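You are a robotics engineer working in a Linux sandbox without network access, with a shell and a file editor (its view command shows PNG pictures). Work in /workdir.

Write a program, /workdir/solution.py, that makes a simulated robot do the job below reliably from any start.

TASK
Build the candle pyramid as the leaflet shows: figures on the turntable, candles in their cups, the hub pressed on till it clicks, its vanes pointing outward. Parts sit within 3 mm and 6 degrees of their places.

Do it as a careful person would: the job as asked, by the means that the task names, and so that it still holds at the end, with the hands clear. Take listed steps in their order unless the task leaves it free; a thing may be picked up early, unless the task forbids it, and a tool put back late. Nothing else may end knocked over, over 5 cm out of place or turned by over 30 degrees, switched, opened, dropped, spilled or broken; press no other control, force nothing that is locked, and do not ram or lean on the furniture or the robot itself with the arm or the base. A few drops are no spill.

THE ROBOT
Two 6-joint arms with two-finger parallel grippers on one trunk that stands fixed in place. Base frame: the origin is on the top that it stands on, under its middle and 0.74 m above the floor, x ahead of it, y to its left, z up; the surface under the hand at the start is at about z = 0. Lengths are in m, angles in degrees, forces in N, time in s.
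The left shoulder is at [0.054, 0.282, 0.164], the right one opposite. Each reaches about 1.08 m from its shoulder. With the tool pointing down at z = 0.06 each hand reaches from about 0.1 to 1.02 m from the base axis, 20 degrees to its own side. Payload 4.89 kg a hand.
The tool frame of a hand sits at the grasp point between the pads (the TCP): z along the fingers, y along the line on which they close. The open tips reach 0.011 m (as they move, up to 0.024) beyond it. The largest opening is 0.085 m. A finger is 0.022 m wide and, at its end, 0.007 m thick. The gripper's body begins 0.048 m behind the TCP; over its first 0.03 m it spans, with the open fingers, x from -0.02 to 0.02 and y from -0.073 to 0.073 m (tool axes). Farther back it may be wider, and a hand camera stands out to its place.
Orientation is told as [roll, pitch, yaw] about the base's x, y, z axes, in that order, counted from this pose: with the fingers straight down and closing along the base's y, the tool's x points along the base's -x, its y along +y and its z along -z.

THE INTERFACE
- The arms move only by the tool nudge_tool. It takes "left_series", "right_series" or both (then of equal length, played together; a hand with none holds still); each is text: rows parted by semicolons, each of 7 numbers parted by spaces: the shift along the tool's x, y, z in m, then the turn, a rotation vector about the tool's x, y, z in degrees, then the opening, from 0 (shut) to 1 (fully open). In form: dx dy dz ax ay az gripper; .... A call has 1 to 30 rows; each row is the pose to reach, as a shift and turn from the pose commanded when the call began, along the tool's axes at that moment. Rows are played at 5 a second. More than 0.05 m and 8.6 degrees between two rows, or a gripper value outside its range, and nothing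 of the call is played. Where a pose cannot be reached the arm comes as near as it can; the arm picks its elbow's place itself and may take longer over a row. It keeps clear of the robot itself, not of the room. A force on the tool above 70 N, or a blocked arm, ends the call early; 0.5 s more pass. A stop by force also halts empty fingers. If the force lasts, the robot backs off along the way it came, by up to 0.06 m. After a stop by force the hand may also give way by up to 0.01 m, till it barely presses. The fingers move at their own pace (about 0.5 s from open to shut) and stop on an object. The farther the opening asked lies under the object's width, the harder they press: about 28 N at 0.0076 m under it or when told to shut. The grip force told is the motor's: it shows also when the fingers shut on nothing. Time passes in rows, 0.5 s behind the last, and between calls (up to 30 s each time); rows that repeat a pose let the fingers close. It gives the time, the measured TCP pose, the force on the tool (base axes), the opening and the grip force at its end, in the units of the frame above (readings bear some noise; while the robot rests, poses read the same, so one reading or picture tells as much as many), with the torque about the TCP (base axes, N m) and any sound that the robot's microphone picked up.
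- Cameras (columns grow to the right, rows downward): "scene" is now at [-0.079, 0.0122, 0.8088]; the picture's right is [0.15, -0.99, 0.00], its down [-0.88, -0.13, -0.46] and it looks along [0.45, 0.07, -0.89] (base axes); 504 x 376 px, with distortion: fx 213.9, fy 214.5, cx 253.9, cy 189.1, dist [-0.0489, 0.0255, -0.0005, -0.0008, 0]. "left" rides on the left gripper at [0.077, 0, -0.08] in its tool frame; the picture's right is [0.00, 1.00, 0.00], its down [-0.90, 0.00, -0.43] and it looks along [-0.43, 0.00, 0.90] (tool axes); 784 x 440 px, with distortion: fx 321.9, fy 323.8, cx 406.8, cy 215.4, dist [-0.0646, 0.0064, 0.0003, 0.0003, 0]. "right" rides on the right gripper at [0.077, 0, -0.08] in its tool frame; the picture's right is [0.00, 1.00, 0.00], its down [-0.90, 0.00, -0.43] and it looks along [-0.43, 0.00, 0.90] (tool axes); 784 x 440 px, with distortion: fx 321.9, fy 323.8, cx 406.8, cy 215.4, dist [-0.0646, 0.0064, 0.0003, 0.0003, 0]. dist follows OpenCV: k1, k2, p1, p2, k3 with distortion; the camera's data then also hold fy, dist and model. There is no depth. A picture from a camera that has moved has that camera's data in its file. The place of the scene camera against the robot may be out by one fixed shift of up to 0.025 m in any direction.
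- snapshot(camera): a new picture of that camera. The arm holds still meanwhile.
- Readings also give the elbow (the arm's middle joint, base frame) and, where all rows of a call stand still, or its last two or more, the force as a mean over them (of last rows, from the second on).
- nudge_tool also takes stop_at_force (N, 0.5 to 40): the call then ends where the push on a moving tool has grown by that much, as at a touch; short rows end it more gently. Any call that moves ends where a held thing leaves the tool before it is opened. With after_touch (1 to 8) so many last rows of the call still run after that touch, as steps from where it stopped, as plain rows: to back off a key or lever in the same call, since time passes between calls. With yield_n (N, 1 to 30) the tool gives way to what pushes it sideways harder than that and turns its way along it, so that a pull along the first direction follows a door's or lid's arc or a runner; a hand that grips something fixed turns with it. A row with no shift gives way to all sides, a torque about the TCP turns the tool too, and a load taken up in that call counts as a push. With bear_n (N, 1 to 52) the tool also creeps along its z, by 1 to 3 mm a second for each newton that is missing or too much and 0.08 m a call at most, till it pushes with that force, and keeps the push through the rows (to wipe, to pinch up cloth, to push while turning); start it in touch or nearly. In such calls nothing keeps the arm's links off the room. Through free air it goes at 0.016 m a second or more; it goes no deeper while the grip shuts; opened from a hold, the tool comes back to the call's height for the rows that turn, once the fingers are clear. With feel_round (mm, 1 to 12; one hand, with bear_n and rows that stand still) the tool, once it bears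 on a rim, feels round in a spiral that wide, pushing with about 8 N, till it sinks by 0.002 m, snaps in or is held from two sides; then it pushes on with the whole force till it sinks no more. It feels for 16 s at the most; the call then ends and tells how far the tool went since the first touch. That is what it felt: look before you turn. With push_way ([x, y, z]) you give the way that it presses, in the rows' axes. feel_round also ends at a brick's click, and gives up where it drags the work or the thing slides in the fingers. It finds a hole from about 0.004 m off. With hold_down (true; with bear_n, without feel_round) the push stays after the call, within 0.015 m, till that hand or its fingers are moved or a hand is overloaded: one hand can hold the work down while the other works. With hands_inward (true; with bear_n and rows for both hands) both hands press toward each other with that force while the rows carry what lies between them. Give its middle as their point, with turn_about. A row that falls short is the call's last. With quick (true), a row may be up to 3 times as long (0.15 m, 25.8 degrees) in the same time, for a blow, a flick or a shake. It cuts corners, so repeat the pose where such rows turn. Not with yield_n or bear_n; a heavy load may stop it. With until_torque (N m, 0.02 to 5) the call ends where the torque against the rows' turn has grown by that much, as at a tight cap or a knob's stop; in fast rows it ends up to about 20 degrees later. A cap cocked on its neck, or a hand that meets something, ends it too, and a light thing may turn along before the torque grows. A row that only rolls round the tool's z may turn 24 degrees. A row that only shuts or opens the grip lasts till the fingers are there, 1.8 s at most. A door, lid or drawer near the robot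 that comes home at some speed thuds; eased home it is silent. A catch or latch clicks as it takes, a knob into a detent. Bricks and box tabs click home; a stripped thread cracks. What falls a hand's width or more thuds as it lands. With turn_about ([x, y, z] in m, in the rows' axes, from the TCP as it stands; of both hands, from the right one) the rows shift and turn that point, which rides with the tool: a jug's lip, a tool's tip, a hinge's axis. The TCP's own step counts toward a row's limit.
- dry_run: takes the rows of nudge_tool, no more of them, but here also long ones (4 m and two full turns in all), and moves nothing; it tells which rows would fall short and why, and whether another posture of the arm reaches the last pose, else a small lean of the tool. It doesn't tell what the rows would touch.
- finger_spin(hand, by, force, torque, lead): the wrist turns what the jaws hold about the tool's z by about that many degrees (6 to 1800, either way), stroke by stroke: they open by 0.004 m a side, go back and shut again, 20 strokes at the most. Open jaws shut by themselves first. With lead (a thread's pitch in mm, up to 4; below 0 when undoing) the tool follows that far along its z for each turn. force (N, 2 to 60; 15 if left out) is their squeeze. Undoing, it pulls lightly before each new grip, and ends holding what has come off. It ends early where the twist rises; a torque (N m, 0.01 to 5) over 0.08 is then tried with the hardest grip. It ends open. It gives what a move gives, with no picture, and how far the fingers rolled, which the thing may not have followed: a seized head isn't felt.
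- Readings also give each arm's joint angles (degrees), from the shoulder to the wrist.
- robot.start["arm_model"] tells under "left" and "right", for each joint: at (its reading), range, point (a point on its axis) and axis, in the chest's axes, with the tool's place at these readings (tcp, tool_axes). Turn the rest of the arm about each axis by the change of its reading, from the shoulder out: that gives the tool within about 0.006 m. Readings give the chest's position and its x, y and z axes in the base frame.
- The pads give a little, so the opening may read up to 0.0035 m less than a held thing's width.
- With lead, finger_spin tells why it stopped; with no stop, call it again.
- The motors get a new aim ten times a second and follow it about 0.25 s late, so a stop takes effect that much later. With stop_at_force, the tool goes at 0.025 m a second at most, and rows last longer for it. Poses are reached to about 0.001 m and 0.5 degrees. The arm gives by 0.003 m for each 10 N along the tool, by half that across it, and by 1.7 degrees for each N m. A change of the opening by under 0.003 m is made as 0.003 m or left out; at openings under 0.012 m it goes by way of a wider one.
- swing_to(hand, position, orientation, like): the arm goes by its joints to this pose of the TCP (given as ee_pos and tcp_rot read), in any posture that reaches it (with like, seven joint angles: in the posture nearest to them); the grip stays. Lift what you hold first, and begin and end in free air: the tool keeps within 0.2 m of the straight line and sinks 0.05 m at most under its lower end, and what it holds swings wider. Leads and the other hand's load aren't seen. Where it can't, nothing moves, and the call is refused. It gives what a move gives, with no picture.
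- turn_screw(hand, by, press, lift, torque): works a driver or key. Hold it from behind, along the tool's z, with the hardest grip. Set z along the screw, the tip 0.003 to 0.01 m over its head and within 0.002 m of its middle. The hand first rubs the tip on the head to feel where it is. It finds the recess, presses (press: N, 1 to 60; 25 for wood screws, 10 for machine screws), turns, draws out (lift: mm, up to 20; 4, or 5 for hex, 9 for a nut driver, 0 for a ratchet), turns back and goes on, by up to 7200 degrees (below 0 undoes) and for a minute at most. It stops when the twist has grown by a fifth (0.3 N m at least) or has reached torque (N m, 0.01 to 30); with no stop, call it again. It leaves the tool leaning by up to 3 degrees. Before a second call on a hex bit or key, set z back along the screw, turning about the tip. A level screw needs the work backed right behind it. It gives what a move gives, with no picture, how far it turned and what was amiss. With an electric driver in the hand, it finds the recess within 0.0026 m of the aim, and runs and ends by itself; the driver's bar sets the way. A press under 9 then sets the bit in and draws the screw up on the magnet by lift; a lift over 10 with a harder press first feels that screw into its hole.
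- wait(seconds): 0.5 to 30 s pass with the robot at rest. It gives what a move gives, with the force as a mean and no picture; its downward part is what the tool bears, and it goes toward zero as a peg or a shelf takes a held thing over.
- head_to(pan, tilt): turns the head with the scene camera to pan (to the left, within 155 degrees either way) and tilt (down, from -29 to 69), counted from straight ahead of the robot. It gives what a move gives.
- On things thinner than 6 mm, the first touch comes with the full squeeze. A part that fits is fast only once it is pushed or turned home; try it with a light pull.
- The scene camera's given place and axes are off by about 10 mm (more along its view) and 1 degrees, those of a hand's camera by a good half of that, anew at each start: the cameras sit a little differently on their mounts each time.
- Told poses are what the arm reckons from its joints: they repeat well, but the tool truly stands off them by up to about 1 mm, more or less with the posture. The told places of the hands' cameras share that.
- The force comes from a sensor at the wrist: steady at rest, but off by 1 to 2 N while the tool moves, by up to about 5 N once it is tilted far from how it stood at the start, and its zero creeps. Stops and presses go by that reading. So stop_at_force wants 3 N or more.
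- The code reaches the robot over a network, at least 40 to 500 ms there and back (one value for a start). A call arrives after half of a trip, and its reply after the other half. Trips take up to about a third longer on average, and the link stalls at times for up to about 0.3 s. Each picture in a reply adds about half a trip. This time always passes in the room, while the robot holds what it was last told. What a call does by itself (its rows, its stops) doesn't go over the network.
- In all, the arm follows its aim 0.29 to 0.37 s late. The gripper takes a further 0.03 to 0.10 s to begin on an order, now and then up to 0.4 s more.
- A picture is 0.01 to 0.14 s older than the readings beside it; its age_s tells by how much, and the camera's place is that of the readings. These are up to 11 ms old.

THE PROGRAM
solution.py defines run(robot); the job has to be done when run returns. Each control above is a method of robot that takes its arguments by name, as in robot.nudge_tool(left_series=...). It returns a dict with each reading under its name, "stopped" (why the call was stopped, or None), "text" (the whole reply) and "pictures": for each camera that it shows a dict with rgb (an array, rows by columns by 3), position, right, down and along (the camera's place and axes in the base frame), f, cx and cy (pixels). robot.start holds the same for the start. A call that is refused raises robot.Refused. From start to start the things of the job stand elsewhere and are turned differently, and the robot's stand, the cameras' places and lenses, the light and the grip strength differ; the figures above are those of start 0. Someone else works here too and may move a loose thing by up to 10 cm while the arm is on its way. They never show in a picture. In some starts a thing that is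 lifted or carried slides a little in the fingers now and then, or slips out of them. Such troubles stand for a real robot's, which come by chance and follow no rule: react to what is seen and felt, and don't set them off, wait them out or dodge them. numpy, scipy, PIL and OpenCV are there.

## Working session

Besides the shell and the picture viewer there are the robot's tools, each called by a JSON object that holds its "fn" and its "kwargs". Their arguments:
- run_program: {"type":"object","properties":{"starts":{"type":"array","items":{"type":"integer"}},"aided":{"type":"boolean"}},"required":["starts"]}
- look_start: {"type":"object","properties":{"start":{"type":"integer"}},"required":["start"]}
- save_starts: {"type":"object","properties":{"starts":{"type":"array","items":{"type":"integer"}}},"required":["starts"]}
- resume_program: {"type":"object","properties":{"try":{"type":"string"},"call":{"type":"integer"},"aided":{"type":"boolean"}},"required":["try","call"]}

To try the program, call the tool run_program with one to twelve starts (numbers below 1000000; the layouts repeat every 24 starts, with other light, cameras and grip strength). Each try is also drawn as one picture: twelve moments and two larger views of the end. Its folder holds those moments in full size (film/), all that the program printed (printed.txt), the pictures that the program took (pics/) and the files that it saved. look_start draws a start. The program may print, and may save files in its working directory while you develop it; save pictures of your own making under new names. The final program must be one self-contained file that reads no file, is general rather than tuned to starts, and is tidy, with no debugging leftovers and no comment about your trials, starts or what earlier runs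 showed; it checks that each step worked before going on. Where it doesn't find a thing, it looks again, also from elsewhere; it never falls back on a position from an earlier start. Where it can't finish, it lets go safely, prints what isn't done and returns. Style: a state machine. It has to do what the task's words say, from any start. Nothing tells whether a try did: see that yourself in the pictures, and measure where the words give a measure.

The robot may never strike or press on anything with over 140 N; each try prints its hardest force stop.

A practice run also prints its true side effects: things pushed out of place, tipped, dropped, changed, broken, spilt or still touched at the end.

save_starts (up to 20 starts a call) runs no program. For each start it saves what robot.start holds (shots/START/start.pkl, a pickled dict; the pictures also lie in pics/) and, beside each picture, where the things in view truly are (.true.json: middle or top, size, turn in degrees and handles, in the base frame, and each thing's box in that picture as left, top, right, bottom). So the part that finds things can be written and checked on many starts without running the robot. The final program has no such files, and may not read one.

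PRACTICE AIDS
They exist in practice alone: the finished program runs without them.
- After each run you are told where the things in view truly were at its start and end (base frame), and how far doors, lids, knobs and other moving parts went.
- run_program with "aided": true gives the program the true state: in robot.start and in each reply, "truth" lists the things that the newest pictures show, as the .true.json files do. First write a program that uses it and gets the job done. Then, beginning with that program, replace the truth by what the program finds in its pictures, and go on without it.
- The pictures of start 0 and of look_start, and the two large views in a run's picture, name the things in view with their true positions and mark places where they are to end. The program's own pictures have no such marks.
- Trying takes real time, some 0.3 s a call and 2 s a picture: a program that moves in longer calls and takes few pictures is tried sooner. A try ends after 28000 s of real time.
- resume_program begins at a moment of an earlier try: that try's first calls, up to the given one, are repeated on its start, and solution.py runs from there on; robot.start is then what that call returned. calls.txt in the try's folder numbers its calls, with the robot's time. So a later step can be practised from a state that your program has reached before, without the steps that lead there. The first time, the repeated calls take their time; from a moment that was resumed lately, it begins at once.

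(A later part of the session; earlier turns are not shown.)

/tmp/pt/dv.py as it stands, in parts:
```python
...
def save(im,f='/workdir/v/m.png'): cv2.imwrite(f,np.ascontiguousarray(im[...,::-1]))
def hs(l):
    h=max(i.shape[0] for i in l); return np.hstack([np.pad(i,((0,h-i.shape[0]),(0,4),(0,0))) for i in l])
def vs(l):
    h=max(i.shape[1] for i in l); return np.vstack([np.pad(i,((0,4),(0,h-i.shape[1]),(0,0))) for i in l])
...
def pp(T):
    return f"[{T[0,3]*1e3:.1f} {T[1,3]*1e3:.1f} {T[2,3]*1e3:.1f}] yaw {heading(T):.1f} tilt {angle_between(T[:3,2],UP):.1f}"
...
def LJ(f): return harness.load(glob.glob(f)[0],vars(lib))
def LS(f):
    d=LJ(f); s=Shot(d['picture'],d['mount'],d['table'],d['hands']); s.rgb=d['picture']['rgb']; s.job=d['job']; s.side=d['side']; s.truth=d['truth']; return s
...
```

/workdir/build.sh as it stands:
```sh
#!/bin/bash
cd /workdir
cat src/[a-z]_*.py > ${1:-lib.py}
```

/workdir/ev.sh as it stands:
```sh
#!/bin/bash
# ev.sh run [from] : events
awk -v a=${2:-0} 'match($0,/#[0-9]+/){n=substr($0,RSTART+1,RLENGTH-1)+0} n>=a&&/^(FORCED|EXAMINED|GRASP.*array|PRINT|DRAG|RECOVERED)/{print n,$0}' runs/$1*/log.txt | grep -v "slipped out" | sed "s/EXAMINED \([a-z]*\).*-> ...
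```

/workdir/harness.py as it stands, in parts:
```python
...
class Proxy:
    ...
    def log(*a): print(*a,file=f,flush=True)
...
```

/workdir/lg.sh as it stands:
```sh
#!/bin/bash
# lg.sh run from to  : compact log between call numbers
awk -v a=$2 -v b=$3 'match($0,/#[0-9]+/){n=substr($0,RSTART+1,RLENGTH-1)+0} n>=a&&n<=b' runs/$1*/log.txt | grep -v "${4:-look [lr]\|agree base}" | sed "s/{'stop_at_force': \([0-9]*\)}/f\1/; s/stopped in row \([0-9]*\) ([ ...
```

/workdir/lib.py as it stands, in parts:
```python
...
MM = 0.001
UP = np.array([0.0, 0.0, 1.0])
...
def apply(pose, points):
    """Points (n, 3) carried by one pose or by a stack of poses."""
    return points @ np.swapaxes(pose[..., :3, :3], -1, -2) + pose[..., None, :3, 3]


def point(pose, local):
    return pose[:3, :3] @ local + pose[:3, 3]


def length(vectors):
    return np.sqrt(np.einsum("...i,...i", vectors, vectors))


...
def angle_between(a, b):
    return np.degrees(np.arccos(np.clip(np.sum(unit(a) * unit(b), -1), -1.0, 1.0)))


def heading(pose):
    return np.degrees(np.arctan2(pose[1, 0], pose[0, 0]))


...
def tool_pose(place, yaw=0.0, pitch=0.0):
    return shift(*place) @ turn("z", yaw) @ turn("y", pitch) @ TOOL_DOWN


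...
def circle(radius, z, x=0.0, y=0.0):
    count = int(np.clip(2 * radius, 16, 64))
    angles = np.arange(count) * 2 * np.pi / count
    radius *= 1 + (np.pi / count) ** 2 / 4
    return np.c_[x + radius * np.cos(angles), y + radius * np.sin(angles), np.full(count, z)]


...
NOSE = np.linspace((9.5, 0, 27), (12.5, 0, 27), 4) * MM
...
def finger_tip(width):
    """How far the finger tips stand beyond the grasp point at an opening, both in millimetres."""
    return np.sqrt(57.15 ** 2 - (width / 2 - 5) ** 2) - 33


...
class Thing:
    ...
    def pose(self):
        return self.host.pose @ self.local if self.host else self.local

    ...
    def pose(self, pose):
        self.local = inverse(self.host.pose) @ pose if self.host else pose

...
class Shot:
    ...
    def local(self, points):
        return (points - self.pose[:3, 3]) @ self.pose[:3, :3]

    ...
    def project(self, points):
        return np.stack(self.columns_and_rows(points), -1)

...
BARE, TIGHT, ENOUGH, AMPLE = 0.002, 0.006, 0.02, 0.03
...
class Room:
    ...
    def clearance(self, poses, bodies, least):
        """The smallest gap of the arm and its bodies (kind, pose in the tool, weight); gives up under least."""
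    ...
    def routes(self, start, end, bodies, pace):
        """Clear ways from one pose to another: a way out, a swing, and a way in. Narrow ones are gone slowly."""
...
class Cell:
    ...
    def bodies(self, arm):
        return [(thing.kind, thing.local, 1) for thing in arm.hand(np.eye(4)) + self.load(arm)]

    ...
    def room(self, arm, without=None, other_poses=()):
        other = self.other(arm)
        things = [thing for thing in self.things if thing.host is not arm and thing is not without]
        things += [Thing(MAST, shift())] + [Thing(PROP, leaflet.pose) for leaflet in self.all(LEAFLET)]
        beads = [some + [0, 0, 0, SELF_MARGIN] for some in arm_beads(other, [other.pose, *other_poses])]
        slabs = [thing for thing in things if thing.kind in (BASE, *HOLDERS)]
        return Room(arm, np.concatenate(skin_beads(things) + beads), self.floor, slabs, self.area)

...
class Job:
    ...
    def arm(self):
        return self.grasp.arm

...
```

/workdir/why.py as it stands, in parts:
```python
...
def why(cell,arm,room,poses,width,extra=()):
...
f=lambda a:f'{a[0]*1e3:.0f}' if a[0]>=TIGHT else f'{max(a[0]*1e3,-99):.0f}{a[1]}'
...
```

{"fn": "run_program", "kwargs": {"starts": [125,126,127,137,138,139,140,141,142,143]}}

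```text
start 125: the program ran to its end; ended at 1660 s after 700 calls; force stops 0; side effects: none; picture: runs/035_start125/film.png
truly, at the start (base frame, m): pyramid base middle [0.224, -0.083, 0.017], turned -92.0 degrees; turntable middle [0.238, 0.229, 0.1], turned 124.0 degrees; snowman middle [0.22, 0.363, 0.023], turned -62.0 degrees; turned post middle [0.397, 0.226, 0.093], turned -85.0 degrees; turned post middle [0.401, 0.18, 0.093], turned -85.0 degrees; small candle middle [0.405, 0.134, 0.044], turned -85.0 degrees; small candle middle [0.409, 0.088, 0.044], turned -85.0 degrees; small candle middle [0.413, 0.043, 0.044], turned -85.0 degrees; small candle middle [0.417, -0.003, 0.044], turned -85.0 degrees; crossbar middle [0.452, -0.505, 0.006], turned 94.0 degrees; fan vane middle [0.29, -0.222, 0.018], turned 0.0 degrees; fan vane middle [0.29, -0.284, 0.018], turned 0.0 degrees; fan vane middle [0.29, -0.347, 0.018], turned 0.0 degrees; fan vane middle [0.51, -0.201, 0.018], turned -14.0 degrees; fan vane middle [0.496, -0.261, 0.018], turned -14.0 degrees; fan vane middle [0.482, -0.321, 0.018], turned -13.0 degrees
truly, at the end (base frame, m): pyramid base middle [0.224, -0.083, 0.017], turned -92.0 degrees; turntable middle [0.224, -0.083, 0.116], turned -92.0 degrees; turned fir middle [0.192, -0.082, 0.071], turned -115.0 degrees; snowman middle [0.257, -0.084, 0.065], turned 89.0 degrees; turned post middle [0.221, -0.155, 0.101], turned 170.0 degrees; turned post middle [0.227, -0.011, 0.101], turned -172.0 degrees; small candle middle [0.281, -0.03, 0.052], turned 142.0 degrees; small candle middle [0.167, -0.136, 0.052], turned -69.0 degrees; small candle middle [0.277, -0.141, 0.052], turned 93.0 degrees; small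 candle middle [0.171, -0.026, 0.052], turned -129.0 degrees; crossbar middle [0.224, -0.083, 0.176], turned 88.0 degrees; fan vane middle [0.227, -0.017, 0.229], turned 88.0 degrees; fan vane middle [0.165, -0.114, 0.229], turned -152.0 degrees; fan vane middle [0.283, -0.052, 0.229], turned 28.0 degrees; fan vane middle [0.222, -0.15, 0.229], turned -92.0 degrees; fan vane middle [0.281, -0.119, 0.228], turned -32.0 degrees
GRIP: the crossbar does not come away
The crossbar has slipped out.
The pyramid is built.
done 17 calls 700 real 2215 cpu 195

start 126: the program ran to its end; ended at 1434 s after 637 calls; force stops 0; side effects: none; picture: runs/035_start126/film.png
truly, at the start (base frame, m): pyramid base middle [0.317, -0.064, 0.017], turned -91.0 degrees; snowman middle [0.318, 0.225, 0.023], turned 56.0 degrees; turned post middle [0.433, 0.323, 0.093], turned -95.0 degrees; turned post middle [0.428, 0.277, 0.093], turned -95.0 degrees; small candle middle [0.424, 0.232, 0.044], turned -95.0 degrees; small candle middle [0.42, 0.186, 0.044], turned -95.0 degrees; small candle middle [0.416, 0.14, 0.044], turned -95.0 degrees; small candle middle [0.412, 0.094, 0.044], turned -95.0 degrees; crossbar middle [0.407, -0.491, 0.006], turned 93.0 degrees; fan vane middle [0.285, -0.264, 0.018], turned -20.0 degrees; fan vane middle [0.264, -0.323, 0.018], turned -19.0 degrees; fan vane middle [0.244, -0.381, 0.018], turned -19.0 degrees; fan vane middle [0.523, -0.224, 0.018], turned -17.0 degrees; fan vane middle [0.505, -0.283, 0.018], turned -17.0 degrees; fan vane middle [0.487, -0.342, 0.018], turned -17.0 degrees; fan hub middle [0.224, -0.476, 0.012], turned 87.0 degrees
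truly, at the end (base frame, m): pyramid base middle [0.317, -0.064, 0.017], turned -91.0 degrees; turntable middle [0.317, -0.064, 0.116], turned 88.0 degrees; turned fir middle [0.284, -0.063, 0.071], turned -93.0 degrees; snowman middle [0.35, -0.064, 0.066], turned 89.0 degrees; turned post middle [0.318, 0.008, 0.101], turned 41.0 degrees; turned post middle [0.315, -0.136, 0.101], turned 122.0 degrees; small candle middle [0.261, -0.118, 0.052], turned -74.0 degrees; small candle middle [0.373, -0.01, 0.052], turned 49.0 degrees; small candle middle [0.263, -0.008, 0.052], turned -3.0 degrees; small candle middle [0.371, -0.12, 0.052], turned 109.0 degrees; crossbar middle [0.317, -0.064, 0.176], turned -91.0 degrees; fan vane middle [0.373, -0.098, 0.229], turned -32.0 degrees; fan vane middle [0.319, 0.003, 0.228], turned 88.0 degrees; fan vane middle [0.258, -0.095, 0.228], turned -152.0 degrees; fan vane middle [0.375, -0.032, 0.229], turned 28.0 degrees; fan vane middle [0.26, -0.028, 0.228], turned 148.0 degrees
The pyramid is built.
done 17 calls 637 real 2022 cpu 188

start 127: the program ran to its end; ended at 1517 s after 691 calls; force stops 0; side effects: none; picture: runs/035_start127/film.png
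truly, at the start (base frame, m): pyramid base middle [0.341, 0.04, 0.017], turned 176.0 degrees; turntable middle [0.157, 0.297, 0.093], turned 104.0 degrees; turned fir middle [0.348, 0.334, 0.028], turned 100.0 degrees; snowman middle [0.269, 0.459, 0.023], turned 112.0 degrees; turned post middle [0.416, 0.44, 0.093], turned -88.0 degrees; turned post middle [0.417, 0.394, 0.093], turned -88.0 degrees; small candle middle [0.419, 0.348, 0.044], turned -88.0 degrees; small candle middle [0.42, 0.302, 0.044], turned -88.0 degrees; small candle middle [0.422, 0.256, 0.044], turned -88.0 degrees; small candle middle [0.423, 0.21, 0.044], turned -88.0 degrees; crossbar middle [0.33, -0.393, 0.006], turned -154.0 degrees; fan vane middle [0.297, -0.136, 0.018], turned -1.0 degrees; fan vane middle [0.297, -0.198, 0.018], turned -1.0 degrees; fan vane middle [0.297, -0.26, 0.018], turned 0.0 degrees; fan vane middle [0.545, -0.056, 0.018], turned 0.0 degrees; fan vane middle [0.545, -0.118, 0.018], turned 0.0 degrees
truly, at the end (base frame, m): pyramid base middle [0.341, 0.04, 0.017], turned 176.0 degrees; turntable middle [0.341, 0.04, 0.116], turned -4.0 degrees; turned fir middle [0.343, 0.073, 0.071], turned -78.0 degrees; snowman middle [0.339, 0.007, 0.066], turned -4.0 degrees; turned post middle [0.412, 0.036, 0.101], turned -172.0 degrees; turned post middle [0.269, 0.045, 0.101], turned -107.0 degrees; small candle middle [0.392, -0.018, 0.052], turned 72.0 degrees; small candle middle [0.29, 0.099, 0.052], turned -150.0 degrees; small candle middle [0.399, 0.092, 0.052], turned -130.0 degrees; small candle middle [0.282, -0.011, 0.052], turned -34.0 degrees; crossbar middle [0.341, 0.04, 0.176], turned 176.0 degrees; fan vane middle [0.304, -0.015, 0.229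], turned -124.0 degrees; fan vane middle [0.378, 0.096, 0.228], turned 56.0 degrees; fan vane middle [0.371, -0.019, 0.229], turned -64.0 degrees; fan vane middle [0.408, 0.036, 0.228], turned -4.0 degrees; fan vane middle [0.312, 0.1, 0.228], turned 116.0 degrees
GRIP: the crossbar is not where it was
The pyramid is built.
done 17 calls 691 real 2091 cpu 218

start 137: the program ran to its end; ended at 1790 s after 692 calls; force stops 0; side effects: none; picture: runs/035_start137/film.png
truly, at the start (base frame, m): pyramid base middle [0.379, -0.029, 0.017], turned -89.0 degrees; turntable middle [0.103, 0.188, 0.093], turned -130.0 degrees; turned fir middle [0.323, 0.283, 0.028], turned 163.0 degrees; snowman middle [0.345, 0.34, 0.023], turned 35.0 degrees; turned post middle [0.434, 0.338, 0.093], turned -85.0 degrees; turned post middle [0.439, 0.292, 0.093], turned -85.0 degrees; small candle middle [0.443, 0.247, 0.044], turned -85.0 degrees; small candle middle [0.447, 0.201, 0.044], turned -85.0 degrees; small candle middle [0.451, 0.155, 0.044], turned -85.0 degrees; small candle middle [0.455, 0.109, 0.044], turned -85.0 degrees; crossbar middle [0.435, -0.494, 0.006], turned 88.0 degrees; fan vane middle [0.135, -0.146, 0.018], turned 29.0 degrees; fan vane middle [0.166, -0.2, 0.018], turned 29.0 degrees; fan vane middle [0.196, -0.254, 0.018], turned 29.0 degrees; fan vane middle [0.449, -0.208, 0.018], turned 32.0 degrees; fan vane middle [0.483, -0.261, 0.018], turned 32.0 degrees
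truly, at the end (base frame, m): pyramid base middle [0.379, -0.029, 0.017], turned -89.0 degrees; turntable middle [0.379, -0.029, 0.116], turned -89.0 degrees; turned fir middle [0.412, -0.028, 0.071], turned -105.0 degrees; snowman middle [0.346, -0.029, 0.066], turned -86.0 degrees; turned post middle [0.381, -0.101, 0.101], turned -148.0 degrees; turned post middle [0.378, 0.043, 0.101], turned -163.0 degrees; small candle middle [0.435, -0.083, 0.052], turned 93.0 degrees; small candle middle [0.326, -0.085, 0.052], turned -116.0 degrees; small candle middle [0.433, 0.027, 0.052], turned 24.0 degrees; small candle middle [0.323, 0.025, 0.052], turned 151.0 degrees; crossbar middle [0.379, -0.029, 0.176], turned 91.0 degrees; fan vane middle [0.378, 0.038, 0.229], turned 91.0 degrees; fan vane middle [0.438, -0.061, 0.228], turned -29.0 degrees; fan vane middle [0.321, 0.003, 0.229], turned 151.0 degrees; fan vane middle [0.322, -0.063, 0.229], turned -149.0 degrees; fan vane middle [0.381, -0.095, 0.228], turned -89.0 degrees
GRIP: the fir is not where it was
The pyramid is built.
done 17 calls 692 real 2374 cpu 239

start 138: the program ran to its end; ended at 1625 s after 697 calls; force stops 0; side effects: none; picture: runs/035_start138/film.png
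truly, at the start (base frame, m): pyramid base middle [0.253, -0.05, 0.017], turned 93.0 degrees; turntable middle [0.264, 0.235, 0.1], turned -21.0 degrees; turned fir middle [0.159, 0.269, 0.028], turned -158.0 degrees; snowman middle [0.195, 0.375, 0.023], turned -57.0 degrees; turned post middle [0.464, 0.338, 0.093], turned -102.0 degrees; turned post middle [0.455, 0.293, 0.093], turned -102.0 degrees; small candle middle [0.446, 0.248, 0.044], turned -102.0 degrees; small candle middle [0.436, 0.203, 0.044], turned -102.0 degrees; small candle middle [0.427, 0.158, 0.044], turned -102.0 degrees; small candle middle [0.418, 0.113, 0.044], turned -102.0 degrees; crossbar middle [0.347, -0.479, 0.006], turned -115.0 degrees; fan vane middle [0.286, -0.201, 0.018], turned 0.0 degrees; fan vane middle [0.286, -0.263, 0.018], turned 0.0 degrees; fan vane middle [0.287, -0.325, 0.018], turned 1.0 degrees; fan vane middle [0.542, -0.186, 0.018], turned 0.0 degrees; fan vane middle [0.543, -0.248, 0.018], turned 0.0 degrees
truly, at the end (base frame, m): pyramid base middle [0.254, -0.05, 0.017], turned 92.0 degrees; turntable middle [0.254, -0.05, 0.116], turned -88.0 degrees; turned fir middle [0.221, -0.051, 0.071], turned 69.0 degrees; snowman middle [0.287, -0.049, 0.066], turned 91.0 degrees; turned post middle [0.251, 0.022, 0.101], turned -108.0 degrees; turned post middle [0.257, -0.122, 0.101], turned -149.0 degrees; small candle middle [0.201, -0.107, 0.052], turned -172.0 degrees; small candle middle [0.311, -0.102, 0.052], turned 97.0 degrees; small candle middle [0.306, 0.008, 0.052], turned 67.0 degrees; small candle middle [0.197, 0.003, 0.052], turned 175.0 degrees; crossbar middle [0.254, -0.05, 0.176], turned -87.0 degrees; fan vane middle [0.197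, -0.084, 0.228], turned -148.0 degrees; fan vane middle [0.312, -0.081, 0.229], turned -28.0 degrees; fan vane middle [0.195, -0.018, 0.228], turned 152.0 degrees; fan vane middle [0.252, 0.017, 0.229], turned 92.0 degrees; fan vane middle [0.256, -0.116, 0.229], turned -88.0 degrees
CHECK: the snowman does not sit right
The pyramid is built.
done 17 calls 697 real 2263 cpu 214

start 139: the program ran to its end; ended at 1368 s after 640 calls; force stops 0; side effects: none; picture: runs/035_start139/film.png
truly, at the start (base frame, m): pyramid base middle [0.226, -0.013, 0.017], turned 2.0 degrees; turntable middle [0.198, 0.288, 0.1], turned 167.0 degrees; turned fir middle [0.176, 0.4, 0.028], turned 179.0 degrees; snowman middle [0.415, 0.419, 0.023], turned 55.0 degrees; turned post middle [0.439, 0.319, 0.093], turned -102.0 degrees; turned post middle [0.429, 0.274, 0.093], turned -102.0 degrees; small candle middle [0.42, 0.229, 0.044], turned -102.0 degrees; small candle middle [0.411, 0.184, 0.044], turned -102.0 degrees; small candle middle [0.401, 0.139, 0.044], turned -102.0 degrees; small candle middle [0.392, 0.094, 0.044], turned -102.0 degrees; crossbar middle [0.487, -0.372, 0.006], turned 174.0 degrees; fan vane middle [0.301, -0.202, 0.018], turned -4.0 degrees; fan vane middle [0.297, -0.264, 0.018], turned -4.0 degrees; fan vane middle [0.293, -0.326, 0.018], turned -4.0 degrees; fan vane middle [0.481, -0.143, 0.018], turned -9.0 degrees; fan vane middle [0.472, -0.205, 0.018], turned -9.0 degrees
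truly, at the end (base frame, m): pyramid base middle [0.226, -0.013, 0.017], turned 2.0 degrees; turntable middle [0.227, -0.013, 0.116], turned 2.0 degrees; turned fir middle [0.227, -0.046, 0.071], turned 151.0 degrees; snowman middle [0.225, 0.02, 0.066], turned -177.0 degrees; turned post middle [0.298, -0.011, 0.101], turned 138.0 degrees; turned post middle [0.154, -0.016, 0.101], turned 82.0 degrees; small candle middle [0.169, 0.04, 0.052], turned -142.0 degrees; small candle middle [0.173, -0.07, 0.052], turned 3.0 degrees; small candle middle [0.283, -0.066, 0.052], turned -18.0 degrees; small candle middle [0.279, 0.044, 0.052], turned 22.0 degrees; crossbar middle [0.226, -0.013, 0.176], turned -178.0 degrees; fan vane middle [0.16, -0.015, 0.229], turned -178.0 degrees; fan vane middle [0.192, 0.044, 0.229], turned 122.0 degrees; fan vane middle [0.294, -0.011, 0.228], turned 2.0 degrees; fan vane middle [0.262, -0.07, 0.228], turned -58.0 degrees; fan vane middle [0.195, -0.072, 0.229], turned -118.0 degrees
The pyramid is built.
done 17 calls 640 real 1958 cpu 214

start 140: the program ran to its end; ended at 1571 s after 701 calls; force stops 0; side effects: none; picture: runs/035_start140/film.png
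truly, at the start (base frame, m): pyramid base middle [0.204, -0.082, 0.017], turned -91.0 degrees; turntable middle [0.085, 0.175, 0.1], turned -18.0 degrees; snowman middle [0.179, 0.108, 0.023], turned 88.0 degrees; turned post middle [0.463, 0.267, 0.093], turned -101.0 degrees; turned post middle [0.454, 0.222, 0.093], turned -101.0 degrees; small candle middle [0.446, 0.177, 0.044], turned -101.0 degrees; small candle middle [0.437, 0.132, 0.044], turned -101.0 degrees; small candle middle [0.428, 0.086, 0.044], turned -101.0 degrees; small candle middle [0.42, 0.041, 0.044], turned -101.0 degrees; crossbar middle [0.314, -0.546, 0.006], turned -3.0 degrees; fan vane middle [0.252, -0.235, 0.018], turned -12.0 degrees; fan vane middle [0.239, -0.296, 0.018], turned -12.0 degrees; fan vane middle [0.226, -0.357, 0.018], turned -12.0 degrees; fan vane middle [0.438, -0.236, 0.018], turned 12.0 degrees; fan vane middle [0.451, -0.296, 0.018], turned 12.0 degrees; fan vane middle [0.464, -0.357, 0.018], turned 12.0 degrees
truly, at the end (base frame, m): pyramid base middle [0.204, -0.082, 0.017], turned -90.0 degrees; turntable middle [0.204, -0.082, 0.116], turned -90.0 degrees; turned fir middle [0.171, -0.082, 0.071], turned -77.0 degrees; snowman middle [0.237, -0.083, 0.066], turned 92.0 degrees; turned post middle [0.204, -0.01, 0.101], turned -121.0 degrees; turned post middle [0.204, -0.154, 0.101], turned -121.0 degrees; small candle middle [0.259, -0.138, 0.052], turned 99.0 degrees; small candle middle [0.149, -0.137, 0.052], turned -162.0 degrees; small candle middle [0.26, -0.027, 0.052], turned 50.0 degrees; small candle middle [0.149, -0.027, 0.052], turned -159.0 degrees; crossbar middle [0.204, -0.082, 0.176], turned -90.0 degrees; fan vane middle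 [0.145, -0.115, 0.228], turned -150.0 degrees; fan vane middle [0.261, -0.116, 0.229], turned -30.0 degrees; fan vane middle [0.146, -0.049, 0.228], turned 150.0 degrees; fan vane middle [0.203, -0.149, 0.228], turned -90.0 degrees; fan vane middle [0.204, -0.016, 0.229], turned 90.0 degrees
PRESS: the hub cannot be pressed as it sits
The pyramid is built.
done 17 calls 701 real 2201 cpu 192

start 141: the program ran to its end; ended at 1341 s after 637 calls; force stops 0; side effects: none; picture: runs/035_start141/film.png
truly, at the start (base frame, m): pyramid base middle [0.266, -0.006, 0.017], turned -104.0 degrees; turntable middle [0.045, 0.162, 0.1], turned -162.0 degrees; turned fir middle [0.244, 0.315, 0.028], turned -180.0 degrees; snowman middle [0.115, 0.047, 0.023], turned -3.0 degrees; turned post middle [0.362, 0.402, 0.093], turned -81.0 degrees; turned post middle [0.369, 0.356, 0.093], turned -81.0 degrees; small candle middle [0.376, 0.311, 0.044], turned -81.0 degrees; small candle middle [0.383, 0.265, 0.044], turned -81.0 degrees; small candle middle [0.39, 0.22, 0.044], turned -81.0 degrees; small candle middle [0.397, 0.174, 0.044], turned -81.0 degrees; crossbar middle [0.481, -0.426, 0.006], turned 19.0 degrees; fan vane middle [0.204, -0.174, 0.018], turned -1.0 degrees; fan vane middle [0.203, -0.236, 0.018], turned -1.0 degrees; fan vane middle [0.202, -0.298, 0.018], turned -1.0 degrees; fan vane middle [0.456, -0.175, 0.018], turned -10.0 degrees; fan vane middle [0.446, -0.236, 0.018], turned -10.0 degrees
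truly, at the end (base frame, m): pyramid base middle [0.266, -0.006, 0.017], turned -103.0 degrees; turntable middle [0.266, -0.006, 0.116], turned -104.0 degrees; turned fir middle [0.234, 0.002, 0.071], turned 90.0 degrees; snowman middle [0.298, -0.014, 0.066], turned 75.0 degrees; turned post middle [0.249, -0.076, 0.101], turned -88.0 degrees; turned post middle [0.282, 0.064, 0.101], turned 63.0 degrees; small candle middle [0.199, -0.047, 0.052], turned -98.0 degrees; small candle middle [0.225, 0.061, 0.052], turned 1.0 degrees; small candle middle [0.306, -0.073, 0.052], turned 78.0 degrees; small candle middle [0.332, 0.035, 0.052], turned 28.0 degrees; crossbar middle [0.266, -0.006, 0.176], turned 77.0 degrees; fan vane middle [0.33, 0.012, 0.229], turned 16.0 degrees; fan vane middle [0.218, 0.04, 0.229], turned 136.0 degrees; fan vane middle [0.202, -0.025, 0.228], turned -164.0 degrees; fan vane middle [0.282, 0.058, 0.229], turned 76.0 degrees; fan vane middle [0.314, -0.053, 0.229], turned -44.0 degrees
The pyramid is built.
done 17 calls 637 real 1966 cpu 193

start 142: the program ran to its end; ended at 1490 s after 728 calls; force stops 0; side effects: none; picture: runs/035_start142/film.png
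truly, at the start (base frame, m): pyramid base middle [0.379, 0.008, 0.017], turned 179.0 degrees; turntable middle [0.141, 0.054, 0.108], turned -70.0 degrees; turned fir middle [0.258, 0.288, 0.028], turned -68.0 degrees; snowman middle [0.25, 0.378, 0.023], turned -140.0 degrees; turned post middle [0.359, 0.372, 0.093], turned -80.0 degrees; turned post middle [0.366, 0.327, 0.093], turned -80.0 degrees; small candle middle [0.374, 0.282, 0.044], turned -80.0 degrees; small candle middle [0.382, 0.236, 0.044], turned -80.0 degrees; small candle middle [0.389, 0.191, 0.044], turned -80.0 degrees; small candle middle [0.397, 0.146, 0.044], turned -80.0 degrees; crossbar middle [0.538, -0.417, 0.006], turned 101.0 degrees; fan vane middle [0.228, -0.132, 0.018], turned 5.0 degrees; fan vane middle [0.233, -0.194, 0.018], turned 5.0 degrees; fan vane middle [0.239, -0.256, 0.018], turned 5.0 degrees; fan vane middle [0.441, -0.205, 0.018], turned -18.0 degrees; fan vane middle [0.422, -0.264, 0.018], turned -18.0 degrees
truly, at the end (base frame, m): pyramid base middle [0.38, 0.008, 0.017], turned 179.0 degrees; turntable middle [0.38, 0.008, 0.116], turned 179.0 degrees; turned fir middle [0.381, 0.04, 0.071], turned 92.0 degrees; snowman middle [0.379, -0.025, 0.066], turned 2.0 degrees; turned post middle [0.308, 0.009, 0.101], turned -94.0 degrees; turned post middle [0.452, 0.006, 0.101], turned -150.0 degrees; small candle middle [0.434, -0.048, 0.052], turned 13.0 degrees; small candle middle [0.436, 0.062, 0.052], turned -111.0 degrees; small candle middle [0.326, 0.064, 0.052], turned -111.0 degrees; small candle middle [0.324, -0.047, 0.052], turned -18.0 degrees; crossbar middle [0.38, 0.008, 0.176], turned -1.0 degrees; fan vane middle [0.345, -0.049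, 0.229], turned -122.0 degrees; fan vane middle [0.446, 0.006, 0.229], turned -2.0 degrees; fan vane middle [0.313, 0.01, 0.229], turned 178.0 degrees; fan vane middle [0.411, -0.051, 0.229], turned -62.0 degrees; fan vane middle [0.348, 0.066, 0.229], turned 118.0 degrees
STUDY: the snowman is not where he was
The pyramid is built.
done 17 calls 728 real 2178 cpu 277

start 143: the program ran to its end; ended at 1506 s after 692 calls; force stops 0; side effects: none; picture: runs/035_start143/film.png
truly, at the start (base frame, m): pyramid base middle [0.275, 0.085, 0.017], turned -88.0 degrees; turntable middle [0.033, 0.151, 0.1], turned 162.0 degrees; snowman middle [0.252, 0.454, 0.023], turned 52.0 degrees; turned post middle [0.334, 0.456, 0.093], turned -83.0 degrees; turned post middle [0.34, 0.41, 0.093], turned -83.0 degrees; small candle middle [0.346, 0.364, 0.044], turned -83.0 degrees; small candle middle [0.351, 0.319, 0.044], turned -83.0 degrees; small candle middle [0.357, 0.273, 0.044], turned -83.0 degrees; small candle middle [0.363, 0.227, 0.044], turned -83.0 degrees; crossbar middle [0.356, -0.339, 0.006], turned -158.0 degrees; fan vane middle [0.244, -0.057, 0.018], turned 1.0 degrees; fan vane middle [0.245, -0.119, 0.018], turned 1.0 degrees; fan vane middle [0.246, -0.181, 0.018], turned 1.0 degrees; fan vane middle [0.396, -0.109, 0.018], turned 36.0 degrees; fan vane middle [0.433, -0.159, 0.018], turned 36.0 degrees; fan vane middle [0.47, -0.209, 0.018], turned 36.0 degrees
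truly, at the end (base frame, m): pyramid base middle [0.275, 0.085, 0.017], turned -88.0 degrees; turntable middle [0.276, 0.085, 0.116], turned -90.0 degrees; turned fir middle [0.308, 0.085, 0.071], turned -139.0 degrees; snowman middle [0.243, 0.085, 0.066], turned -91.0 degrees; turned post middle [0.273, 0.157, 0.101], turned 179.0 degrees; turned post middle [0.278, 0.013, 0.101], turned -157.0 degrees; small candle middle [0.223, 0.027, 0.052], turned -3.0 degrees; small candle middle [0.333, 0.032, 0.052], turned 57.0 degrees; small candle middle [0.218, 0.137, 0.052], turned -5.0 degrees; small candle middle [0.328, 0.142, 0.052], turned -160.0 degrees; crossbar middle [0.275, 0.085, 0.176], turned -88.0 degrees; fan vane middle [0.334, 0.051, 0.228], turned -30.0 degrees; fan vane middle [0.276, 0.151, 0.229], turned 90.0 degrees; fan vane middle [0.276, 0.018, 0.228], turned -90.0 degrees; fan vane middle [0.334, 0.118, 0.228], turned 30.0 degrees; fan vane middle [0.218, 0.051, 0.229], turned -150.0 degrees
CHECK: the snowman does not sit right
The pyramid is built.
done 17 calls 692 real 2159 cpu 214
```

```bash
cd /workdir; ./build.sh final_035.py; rm -rf src_035; cp -r src src_035; for s in 138 143 140 125; do n=$(./ev.sh 035_start$s | grep PRINT | head -1 | cut -d' ' -f1); echo == $s $n; ./lg.sh 035_start$s $((n-9)) $((n)) "look [lr]\|agree" | cut -c1-150; done
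```

```text
== 138 119
off seat [ 0.16 -0.13 13.52] [-0.2 -0.1  0. ] change [ 0.  -0.  -0.1] [-0.  -0.   0.1]
ENTER #111 snowman real 345 cpu 63
#112 l 10r f4 t251.2 [0.293, -0.0372, 0.0907] F [0.0, 1.5, 1.8] w 0.0183   
INSERT #112 snowman real 349 cpu 63
#113 l 13r f4 t254.4 [0.2936, -0.0369, 0.0824] F [0.5, 1.4, 2.4] w 0.0183 FSTOP 13 
off seat [ 0.17 -0.01 -1.23] [-0.6 -0.1  9.4] change [-0.1 -0.   0.3] [-7.2 -0.4 -5.4]
RELEASE #115 snowman real 356 cpu 64
#116 l 5r  t257.6 [0.2936, -0.0369, 0.0824] F [0.7, 1.8, 1.5] w 0.0264   
#117 l 17r f8 t261.9 [0.32, 0.012, 0.1243] F [0.4, 1.2, 1.4] w 0.0264   
CHECK #117 snowman real 361 cpu 64
off seat [ 0.23  0.31 -1.21] [-0.2  1.6  9.6] change [ 0.1  0.1 -0.2] [ 0.3  1.7 -0. ]
PRINT CHECK: the snowman does not sit right
RECOVER #119 snowman real 364 cpu 64
INSPECT #119 snowman real 365 cpu 64
== 143 131
off seat [-0.41 -0.02 13.07] [0.1 0.1 0.2] change [0.1 0.1 0.1] [0.  0.1 0. ]
ENTER #123 snowman real 374 cpu 56
#124 r 10r f4 t294.5 [0.2392, 0.0858, 0.0981] F [0.1, -0.6, 0.7] w 0.0184   
INSERT #124 snowman real 378 cpu 56
#125 r 13r f4 t297.6 [0.239, 0.0858, 0.0895] F [0.1, -0.7, 1.4] w 0.0184 FSTOP 13 
off seat [ 0.01 -0.74 -0.61] [-0.1  0.2  7.2] change [ 0.4  0.1 -0.3] [-1.9  0.2 -6.7]
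RELEASE #127 snowman real 384 cpu 57
#128 r 5r  t300.4 [0.239, 0.0859, 0.0895] F [0.4, -0.5, 0.9] w 0.0269   
#129 r 16r f8 t304.4 [0.2249, 0.0981, 0.1566] F [-0.1, -0.6, 0.0] w 0.0269   
CHECK #129 snowman real 388 cpu 57
off seat [ 0.66 -0.71 -1.05] [-1.1 -2.2  7.1] change [ 0.4 -0.2 -0.1] [-0.8 -2.4  0. ]
PRINT CHECK: the snowman does not sit right
RECOVER #131 snowman real 391 cpu 57
INSPECT #131 snowman real 391 cpu 57
== 140 422
off seat [-0.64  0.46 13.88] [0.  0.1 0.2] change [-0.2 -0.2  0.3] [ 0.1 -0.1 -0.1]
ENTER #413 hub real 1287 cpu 121
#414 r 11r f4 t930.2 [0.212, -0.0826, 0.2376] F [1.7, -0.9, 2.2] w 0.052   
INSERT #414 hub real 1294 cpu 121
#415 r 14r f4 t933.0 [0.2122, -0.0829, 0.2307] F [2.0, -0.5, 3.1] w 0.052 FSTOP 11 
off seat [ 0.12 -0.27  1.52] [-0.3 -0.3 -0.2] change [-0.1  0.4  0. ] [-0.1  0.1  0. ]
RELEASE #417 hub real 1306 cpu 121
#418 r 5r  t936.1 [0.2121, -0.0829, 0.2307] F [2.3, -0.5, 2.1] w 0.0608   
#419 r 17r f8 t940.4 [0.255, -0.0854, 0.2864] F [1.9, -0.9, 1.6] w 0.0608   
PRESS #419 hub real 1314 cpu 121
off seat [ 0.11 -0.25  1.63] [-0.1  0.  -0.1] change [ 0.1 -0.1  0.2] [0.2 0.4 0.1]
#422 r 5r  t943.6 [0.2549, -0.0854, 0.2863] F [2.0, -0.9, 1.8] w 0.0   
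PRINT PRESS: the hub cannot be pressed as it sits
RECOVER #422 hub real 1323 cpu 122
== 125 239
#230 l 22r  t543.0 [0.4781, 0.2401, 0.581] F [0.2, 0.2, -0.9] w 0.0248   
#231 r 5r  t545.3 [0.4492, -0.3517, 0.5797] F [-0.2, 0.8, -2.0] w 0.0472   
#233 r 17r  t550.3 [0.4521, -0.5064, 0.0964] F [0.4, -0.1, -0.6] w 0.0472   
GRIP #233 crossbar real 652 cpu 78
GRASP right cost 0.5 w 0.0254 pick [452.2 -505.2 26.5] yaw 94.3 tilt 179.7 stopover False
#235 r 17r f8 t555.3 [0.4529, -0.5053, 0.0276] F [0.2, -0.4, 0.1] w 0.0472   
#237 r 3r f8 t557.5 [0.453, -0.5053, 0.0277] F [-0.2, -0.3, -0.2] w 0.0472   
#238 r 5r  t559.7 [0.453, -0.5052, 0.0276] F [-0.2, -0.1, -0.9] w 0.0248   
#239 r 9r f8 t562.0 [0.4529, -0.5052, 0.0574] F [-0.2, -0.4, -1.1] w 0.0 stopped in row 9 (right hand): the held thing left the tool; the commanded po
PRINT GRIP: the crossbar does not come away
RECOVER #239 crossbar real 663 cpu 79
```

```bash
cd /workdir; export OMP_NUM_THREADS=1; for s in 138 143; do ./lg.sh 035_start$s 95 175 "look [lr]\|agree [^s]\|#[0-9]* [lr] " | grep -v "^[A-Z_]* #" | cut -c1-110 | uniq | tail -22 | head -16; echo; done
cat > t2.py <<'E'
from dv import *
import why
j=LJ('runs/035_start140/job_0422_RECOVER.pkl'); c=j.cell; arm=j.arm
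print([pp(a.pose) for a in c.arms])
top = point(j.part.pose, j.part.kind.corners.max(0) * UP); room=c.room(arm); room.without=None
for yaw in range(0,360,45):
    t=tool_pose(top + (finger_tip(0) + 10) * MM * UP, heading(arm.pose) + yaw)
    print(yaw,round(room.clearance([t],c.bodies(arm),BARE),4),why.f(why.why(c,arm,room,[t],0)), room.clearance([t],c.bodies(arm),BARE)>BARE and len(next(room.routes(arm.aim,t,c.bodies(arm),.04),[])))
E
python t2.py; ./lg.sh 035_start140 422 480 "look [lr]\|agree\|#[0-9]* [lr] " | cut -c1-110 | grep -v "^off"
```

```text
GRASP left cost 7.5 w 0.018000000000000002 pick [197.0 363.0 40.9] yaw -85.5 tilt 127.6 stopover False
agree snowman 0.81 [195.2 374.5 -0.0] yaw -145.6 tilt 0.0
agree snowman 0.80 [195.0 374.5 -0.1] yaw -145.6 tilt 0.2
agree snowman 0.72 [286.5 -49.0 79.5] yaw 2.1 tilt 0.6
off seat [-0.47 -0.79 36.12] [-0.2 -0.6 -0. ] change [-0.8  0.5 -0.4] [-0.3  0.3  0.4]
agree snowman 0.68 [287.2 -48.1 57.0] yaw 2.1 tilt 0.2
off seat [ 0.16 -0.13 13.52] [-0.2 -0.1  0. ] change [ 0.  -0.  -0.1] [-0.  -0.   0.1]
agree snowman 0.70 [287.5 -48.2 42.6] yaw 11.1 tilt 0.5
off seat [ 0.17 -0.01 -1.23] [-0.6 -0.1  9.4] change [-0.1 -0.   0.3] [-7.2 -0.4 -5.4]
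agree snowman 0.85 [287.6 -48.1 42.4] yaw 11.0 tilt 1.7
off seat [ 0.23  0.31 -1.21] [-0.2  1.6  9.6] change [ 0.1  0.1 -0.2] [ 0.3  1.7 -0. ]
PRINT CHECK: the snowman does not sit right
agree snowman 0.68 [287.7 -48.0 42.0] yaw 11.1 tilt 1.0
GRASP right cost 0.2 w 0.025 pick [297.4 -47.6 69.0] yaw 0.8 tilt 149.2 stopover False
agree snowman 0.80 [288.1 -48.7 42.1] yaw 1.1 tilt 1.0
agree snowman 0.85 [287.5 -48.6 42.4] yaw 1.1 tilt 1.7

agree snowman 0.77 [251.8 454.2 0.2] yaw -1.1 tilt 0.2
GRASP right cost 10.7 w 0.018000000000000002 pick [251.6 449.9 46.6] yaw -93.1 tilt 164.9 stopover False
agree snowman 0.77 [250.8 454.3 0.2] yaw -48.1 tilt 0.5
agree snowman 0.68 [251.1 454.4 0.3] yaw -48.1 tilt 0.3
agree snowman 0.76 [240.3 82.4 78.5] yaw -177.9 tilt 1.0
off seat [-1.04 -0.29 35.31] [-0.4  1.   0.2] change [ 0.7 -0.8  0.1] [ 0.9  0.5 -0.2]
agree snowman 0.74 [240.8 82.8 56.3] yaw -177.9 tilt 0.2
off seat [-0.41 -0.02 13.07] [0.1 0.1 0.2] change [0.1 0.1 0.1] [0.  0.1 0. ]
agree snowman 0.69 [240.8 83.5 42.4] yaw -171.4 tilt 0.3
off seat [ 0.01 -0.74 -0.61] [-0.1  0.2  7.2] change [ 0.4  0.1 -0.3] [-1.9  0.2 -6.7]
agree snowman 0.73 [241.2 83.3 42.3] yaw -171.4 tilt 2.6
off seat [ 0.66 -0.71 -1.05] [-1.1 -2.2  7.1] change [ 0.4 -0.2 -0.1] [-0.8 -2.4  0. ]
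PRINT CHECK: the snowman does not sit right
agree snowman 0.65 [240.7 83.3 42.2] yaw -171.2 tilt 0.4
GRASP left cost 0.1 w 0.025 pick [231.4 81.1 69.3] yaw -167.3 tilt 149.6 stopover False
agree snowman 0.79 [241.0 83.9 42.2] yaw -167.2 tilt 1.1

['[255.5 -85.9 286.2] yaw -0.3 tilt 142.2', '[150.3 -134.2 363.7] yaw -135.1 tilt 164.9']
0 -0.0625 -63wr2-things False
45 -0.0625 -63wr2-things False
90 -0.0625 -63wr2-things False
135 -0.0625 -63wr2-things False
180 -0.0625 -63wr2-things False
225 -1.0 -99reach5 False
270 -0.0625 -63wr2-things False
315 -0.0625 -63wr2-things False
PRINT PRESS: the hub cannot be pressed as it sits
RECOVER #422 hub real 1323 cpu 122
INSPECT #423 hub real 1326 cpu 122
CHOOSE #444 hub real 1388 cpu 126
STUDY #444 hub real 1388 cpu 126
APPROACH #444 hub real 1388 cpu 126
GRIP #449 hub real 1403 cpu 126
GRASP right cost 0.0 w 0.052000000000000005 pick [202.6 -85.5 233.7] yaw -120.3 tilt 165.0 stopover False
CARRY #455 hub real 1422 cpu 127
LINE_UP #459 hub real 1448 cpu 128
ENTER #464 hub real 1463 cpu 130
INSERT #465 hub real 1470 cpu 130
RELEASE #468 hub real 1484 cpu 130
PRESS #470 hub real 1493 cpu 130
CHECK #478 hub real 1524 cpu 131
CHOOSE #480 hub real 1529 cpu 132
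STUDY #480 vane real 1529 cpu 132
APPROACH #480 vane real 1529 cpu 132
```

```bash
cd /workdir; export OMP_NUM_THREADS=1; cat > t2.py <<'E'
from dv import *
import re
T={125:-62,126:56,127:112,137:35,138:-57,139:55,140:88,141:-3,142:-140,143:52}
def studies(run):
    L=[l.split() for l in open(f'runs/{run}/log.txt') if re.match('[A-Z_]+ #',l)]
    for a,b in zip(L,L[1:]):
        if a[0]=='STUDY' and a[2]=='snowman' and b[0]=='APPROACH':
            n0,n1=int(a[1][1:]),int(b[1][1:])
            yield LJ(f'runs/{run}/job_{n1:04d}_APPROACH.pkl'),[LS(f) for f in sorted(glob.glob(f'runs/{run}/shot_*.pkl')) if n0<int(f[-8:-4])<=n1]
if __name__=='__main__':
  I=[]
  for s in T:
    for k,(j,S) in enumerate(studies(f'035_start{s}')):
        p=j.part; print(s,k,len(S),pp(p.pose),'err',round((heading(p.pose)-T[s]+90+180)%360-180),[(round(length(x.local(p.middle)),2),round(angle_between(x.pose[:3,3]-p.middle,UP))) for x in S])
        if s in(143,138):
            for x in S:
                c=x.project(point(p.pose,np.array([0,0,.027]))); r=int(.024/length(x.local(p.middle))*322); x0,y0=int(c[0])-r,int(c[1])-r; f=150/r
                im=cv2.resize(x.rgb[y0:y0+2*r,x0:x0+2*r],None,fx=f,fy=f,interpolation=cv2.INTER_CUBIC)
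                for u in x.project(apply(p.pose,NOSE[::3])): cv2.circle(im,tuple(int(v) for v in (u-[x0,y0]+.5)*f),1,(0,255,255),-1)
                I.append(im)
  save(vs([hs(I[i:i+4]) for i in range(0,len(I),4)]))
E
python t2.py
```

```text
125 0 2 [219.4 364.0 0.3] yaw -152.9 tilt 0.1 err -1 [(np.float64(0.16), 7), (np.float64(0.16), 7)]
126 0 2 [318.3 225.4 0.4] yaw -33.5 tilt 0.3 err 0 [(np.float64(0.17), 6), (np.float64(0.17), 36)]
127 0 2 [268.9 459.2 1.1] yaw 22.7 tilt 0.6 err 1 [(np.float64(0.18), 6), (np.float64(0.18), 36)]
137 0 3 [344.7 340.1 -0.8] yaw -57.7 tilt 0.2 err -3 [(np.float64(0.17), 35), (np.float64(0.17), 20), (np.float64(0.17), 21)]
138 0 2 [196.0 375.6 0.1] yaw -145.6 tilt 0.1 err 1 [(np.float64(0.17), 11), (np.float64(0.17), 11)]
138 1 2 [287.7 -48.0 42.0] yaw 1.1 tilt 1.0 err 148 [(np.float64(0.15), 9), (np.float64(0.15), 52)]
139 0 2 [416.0 418.4 0.1] yaw -38.1 tilt 1.0 err -3 [(np.float64(0.18), 19), (np.float64(0.18), 20)]
140 0 2 [180.2 108.5 0.3] yaw -4.3 tilt 0.6 err -2 [(np.float64(0.16), 7), (np.float64(0.16), 7)]
141 0 2 [114.9 47.3 -0.2] yaw -94.2 tilt 0.1 err -1 [(np.float64(0.16), 5), (np.float64(0.16), 20)]
142 0 2 [289.1 460.9 0.2] yaw 129.2 tilt 0.4 err -1 [(np.float64(0.16), 24), (np.float64(0.16), 24)]
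142 1 2 [321.7 -430.1 0.6] yaw 161.5 tilt 0.2 err 32 [(np.float64(0.17), 4), (np.float64(0.17), 19)]
143 0 3 [251.8 454.2 0.2] yaw -48.1 tilt 0.2 err -10 [(np.float64(0.24), 6), (np.float64(0.2), 51), (np.float64(0.2), 66)]
143 1 2 [240.7 83.3 42.2] yaw -167.2 tilt 0.4 err -129 [(np.float64(0.16), 24), (np.float64(0.17), 10)]
```

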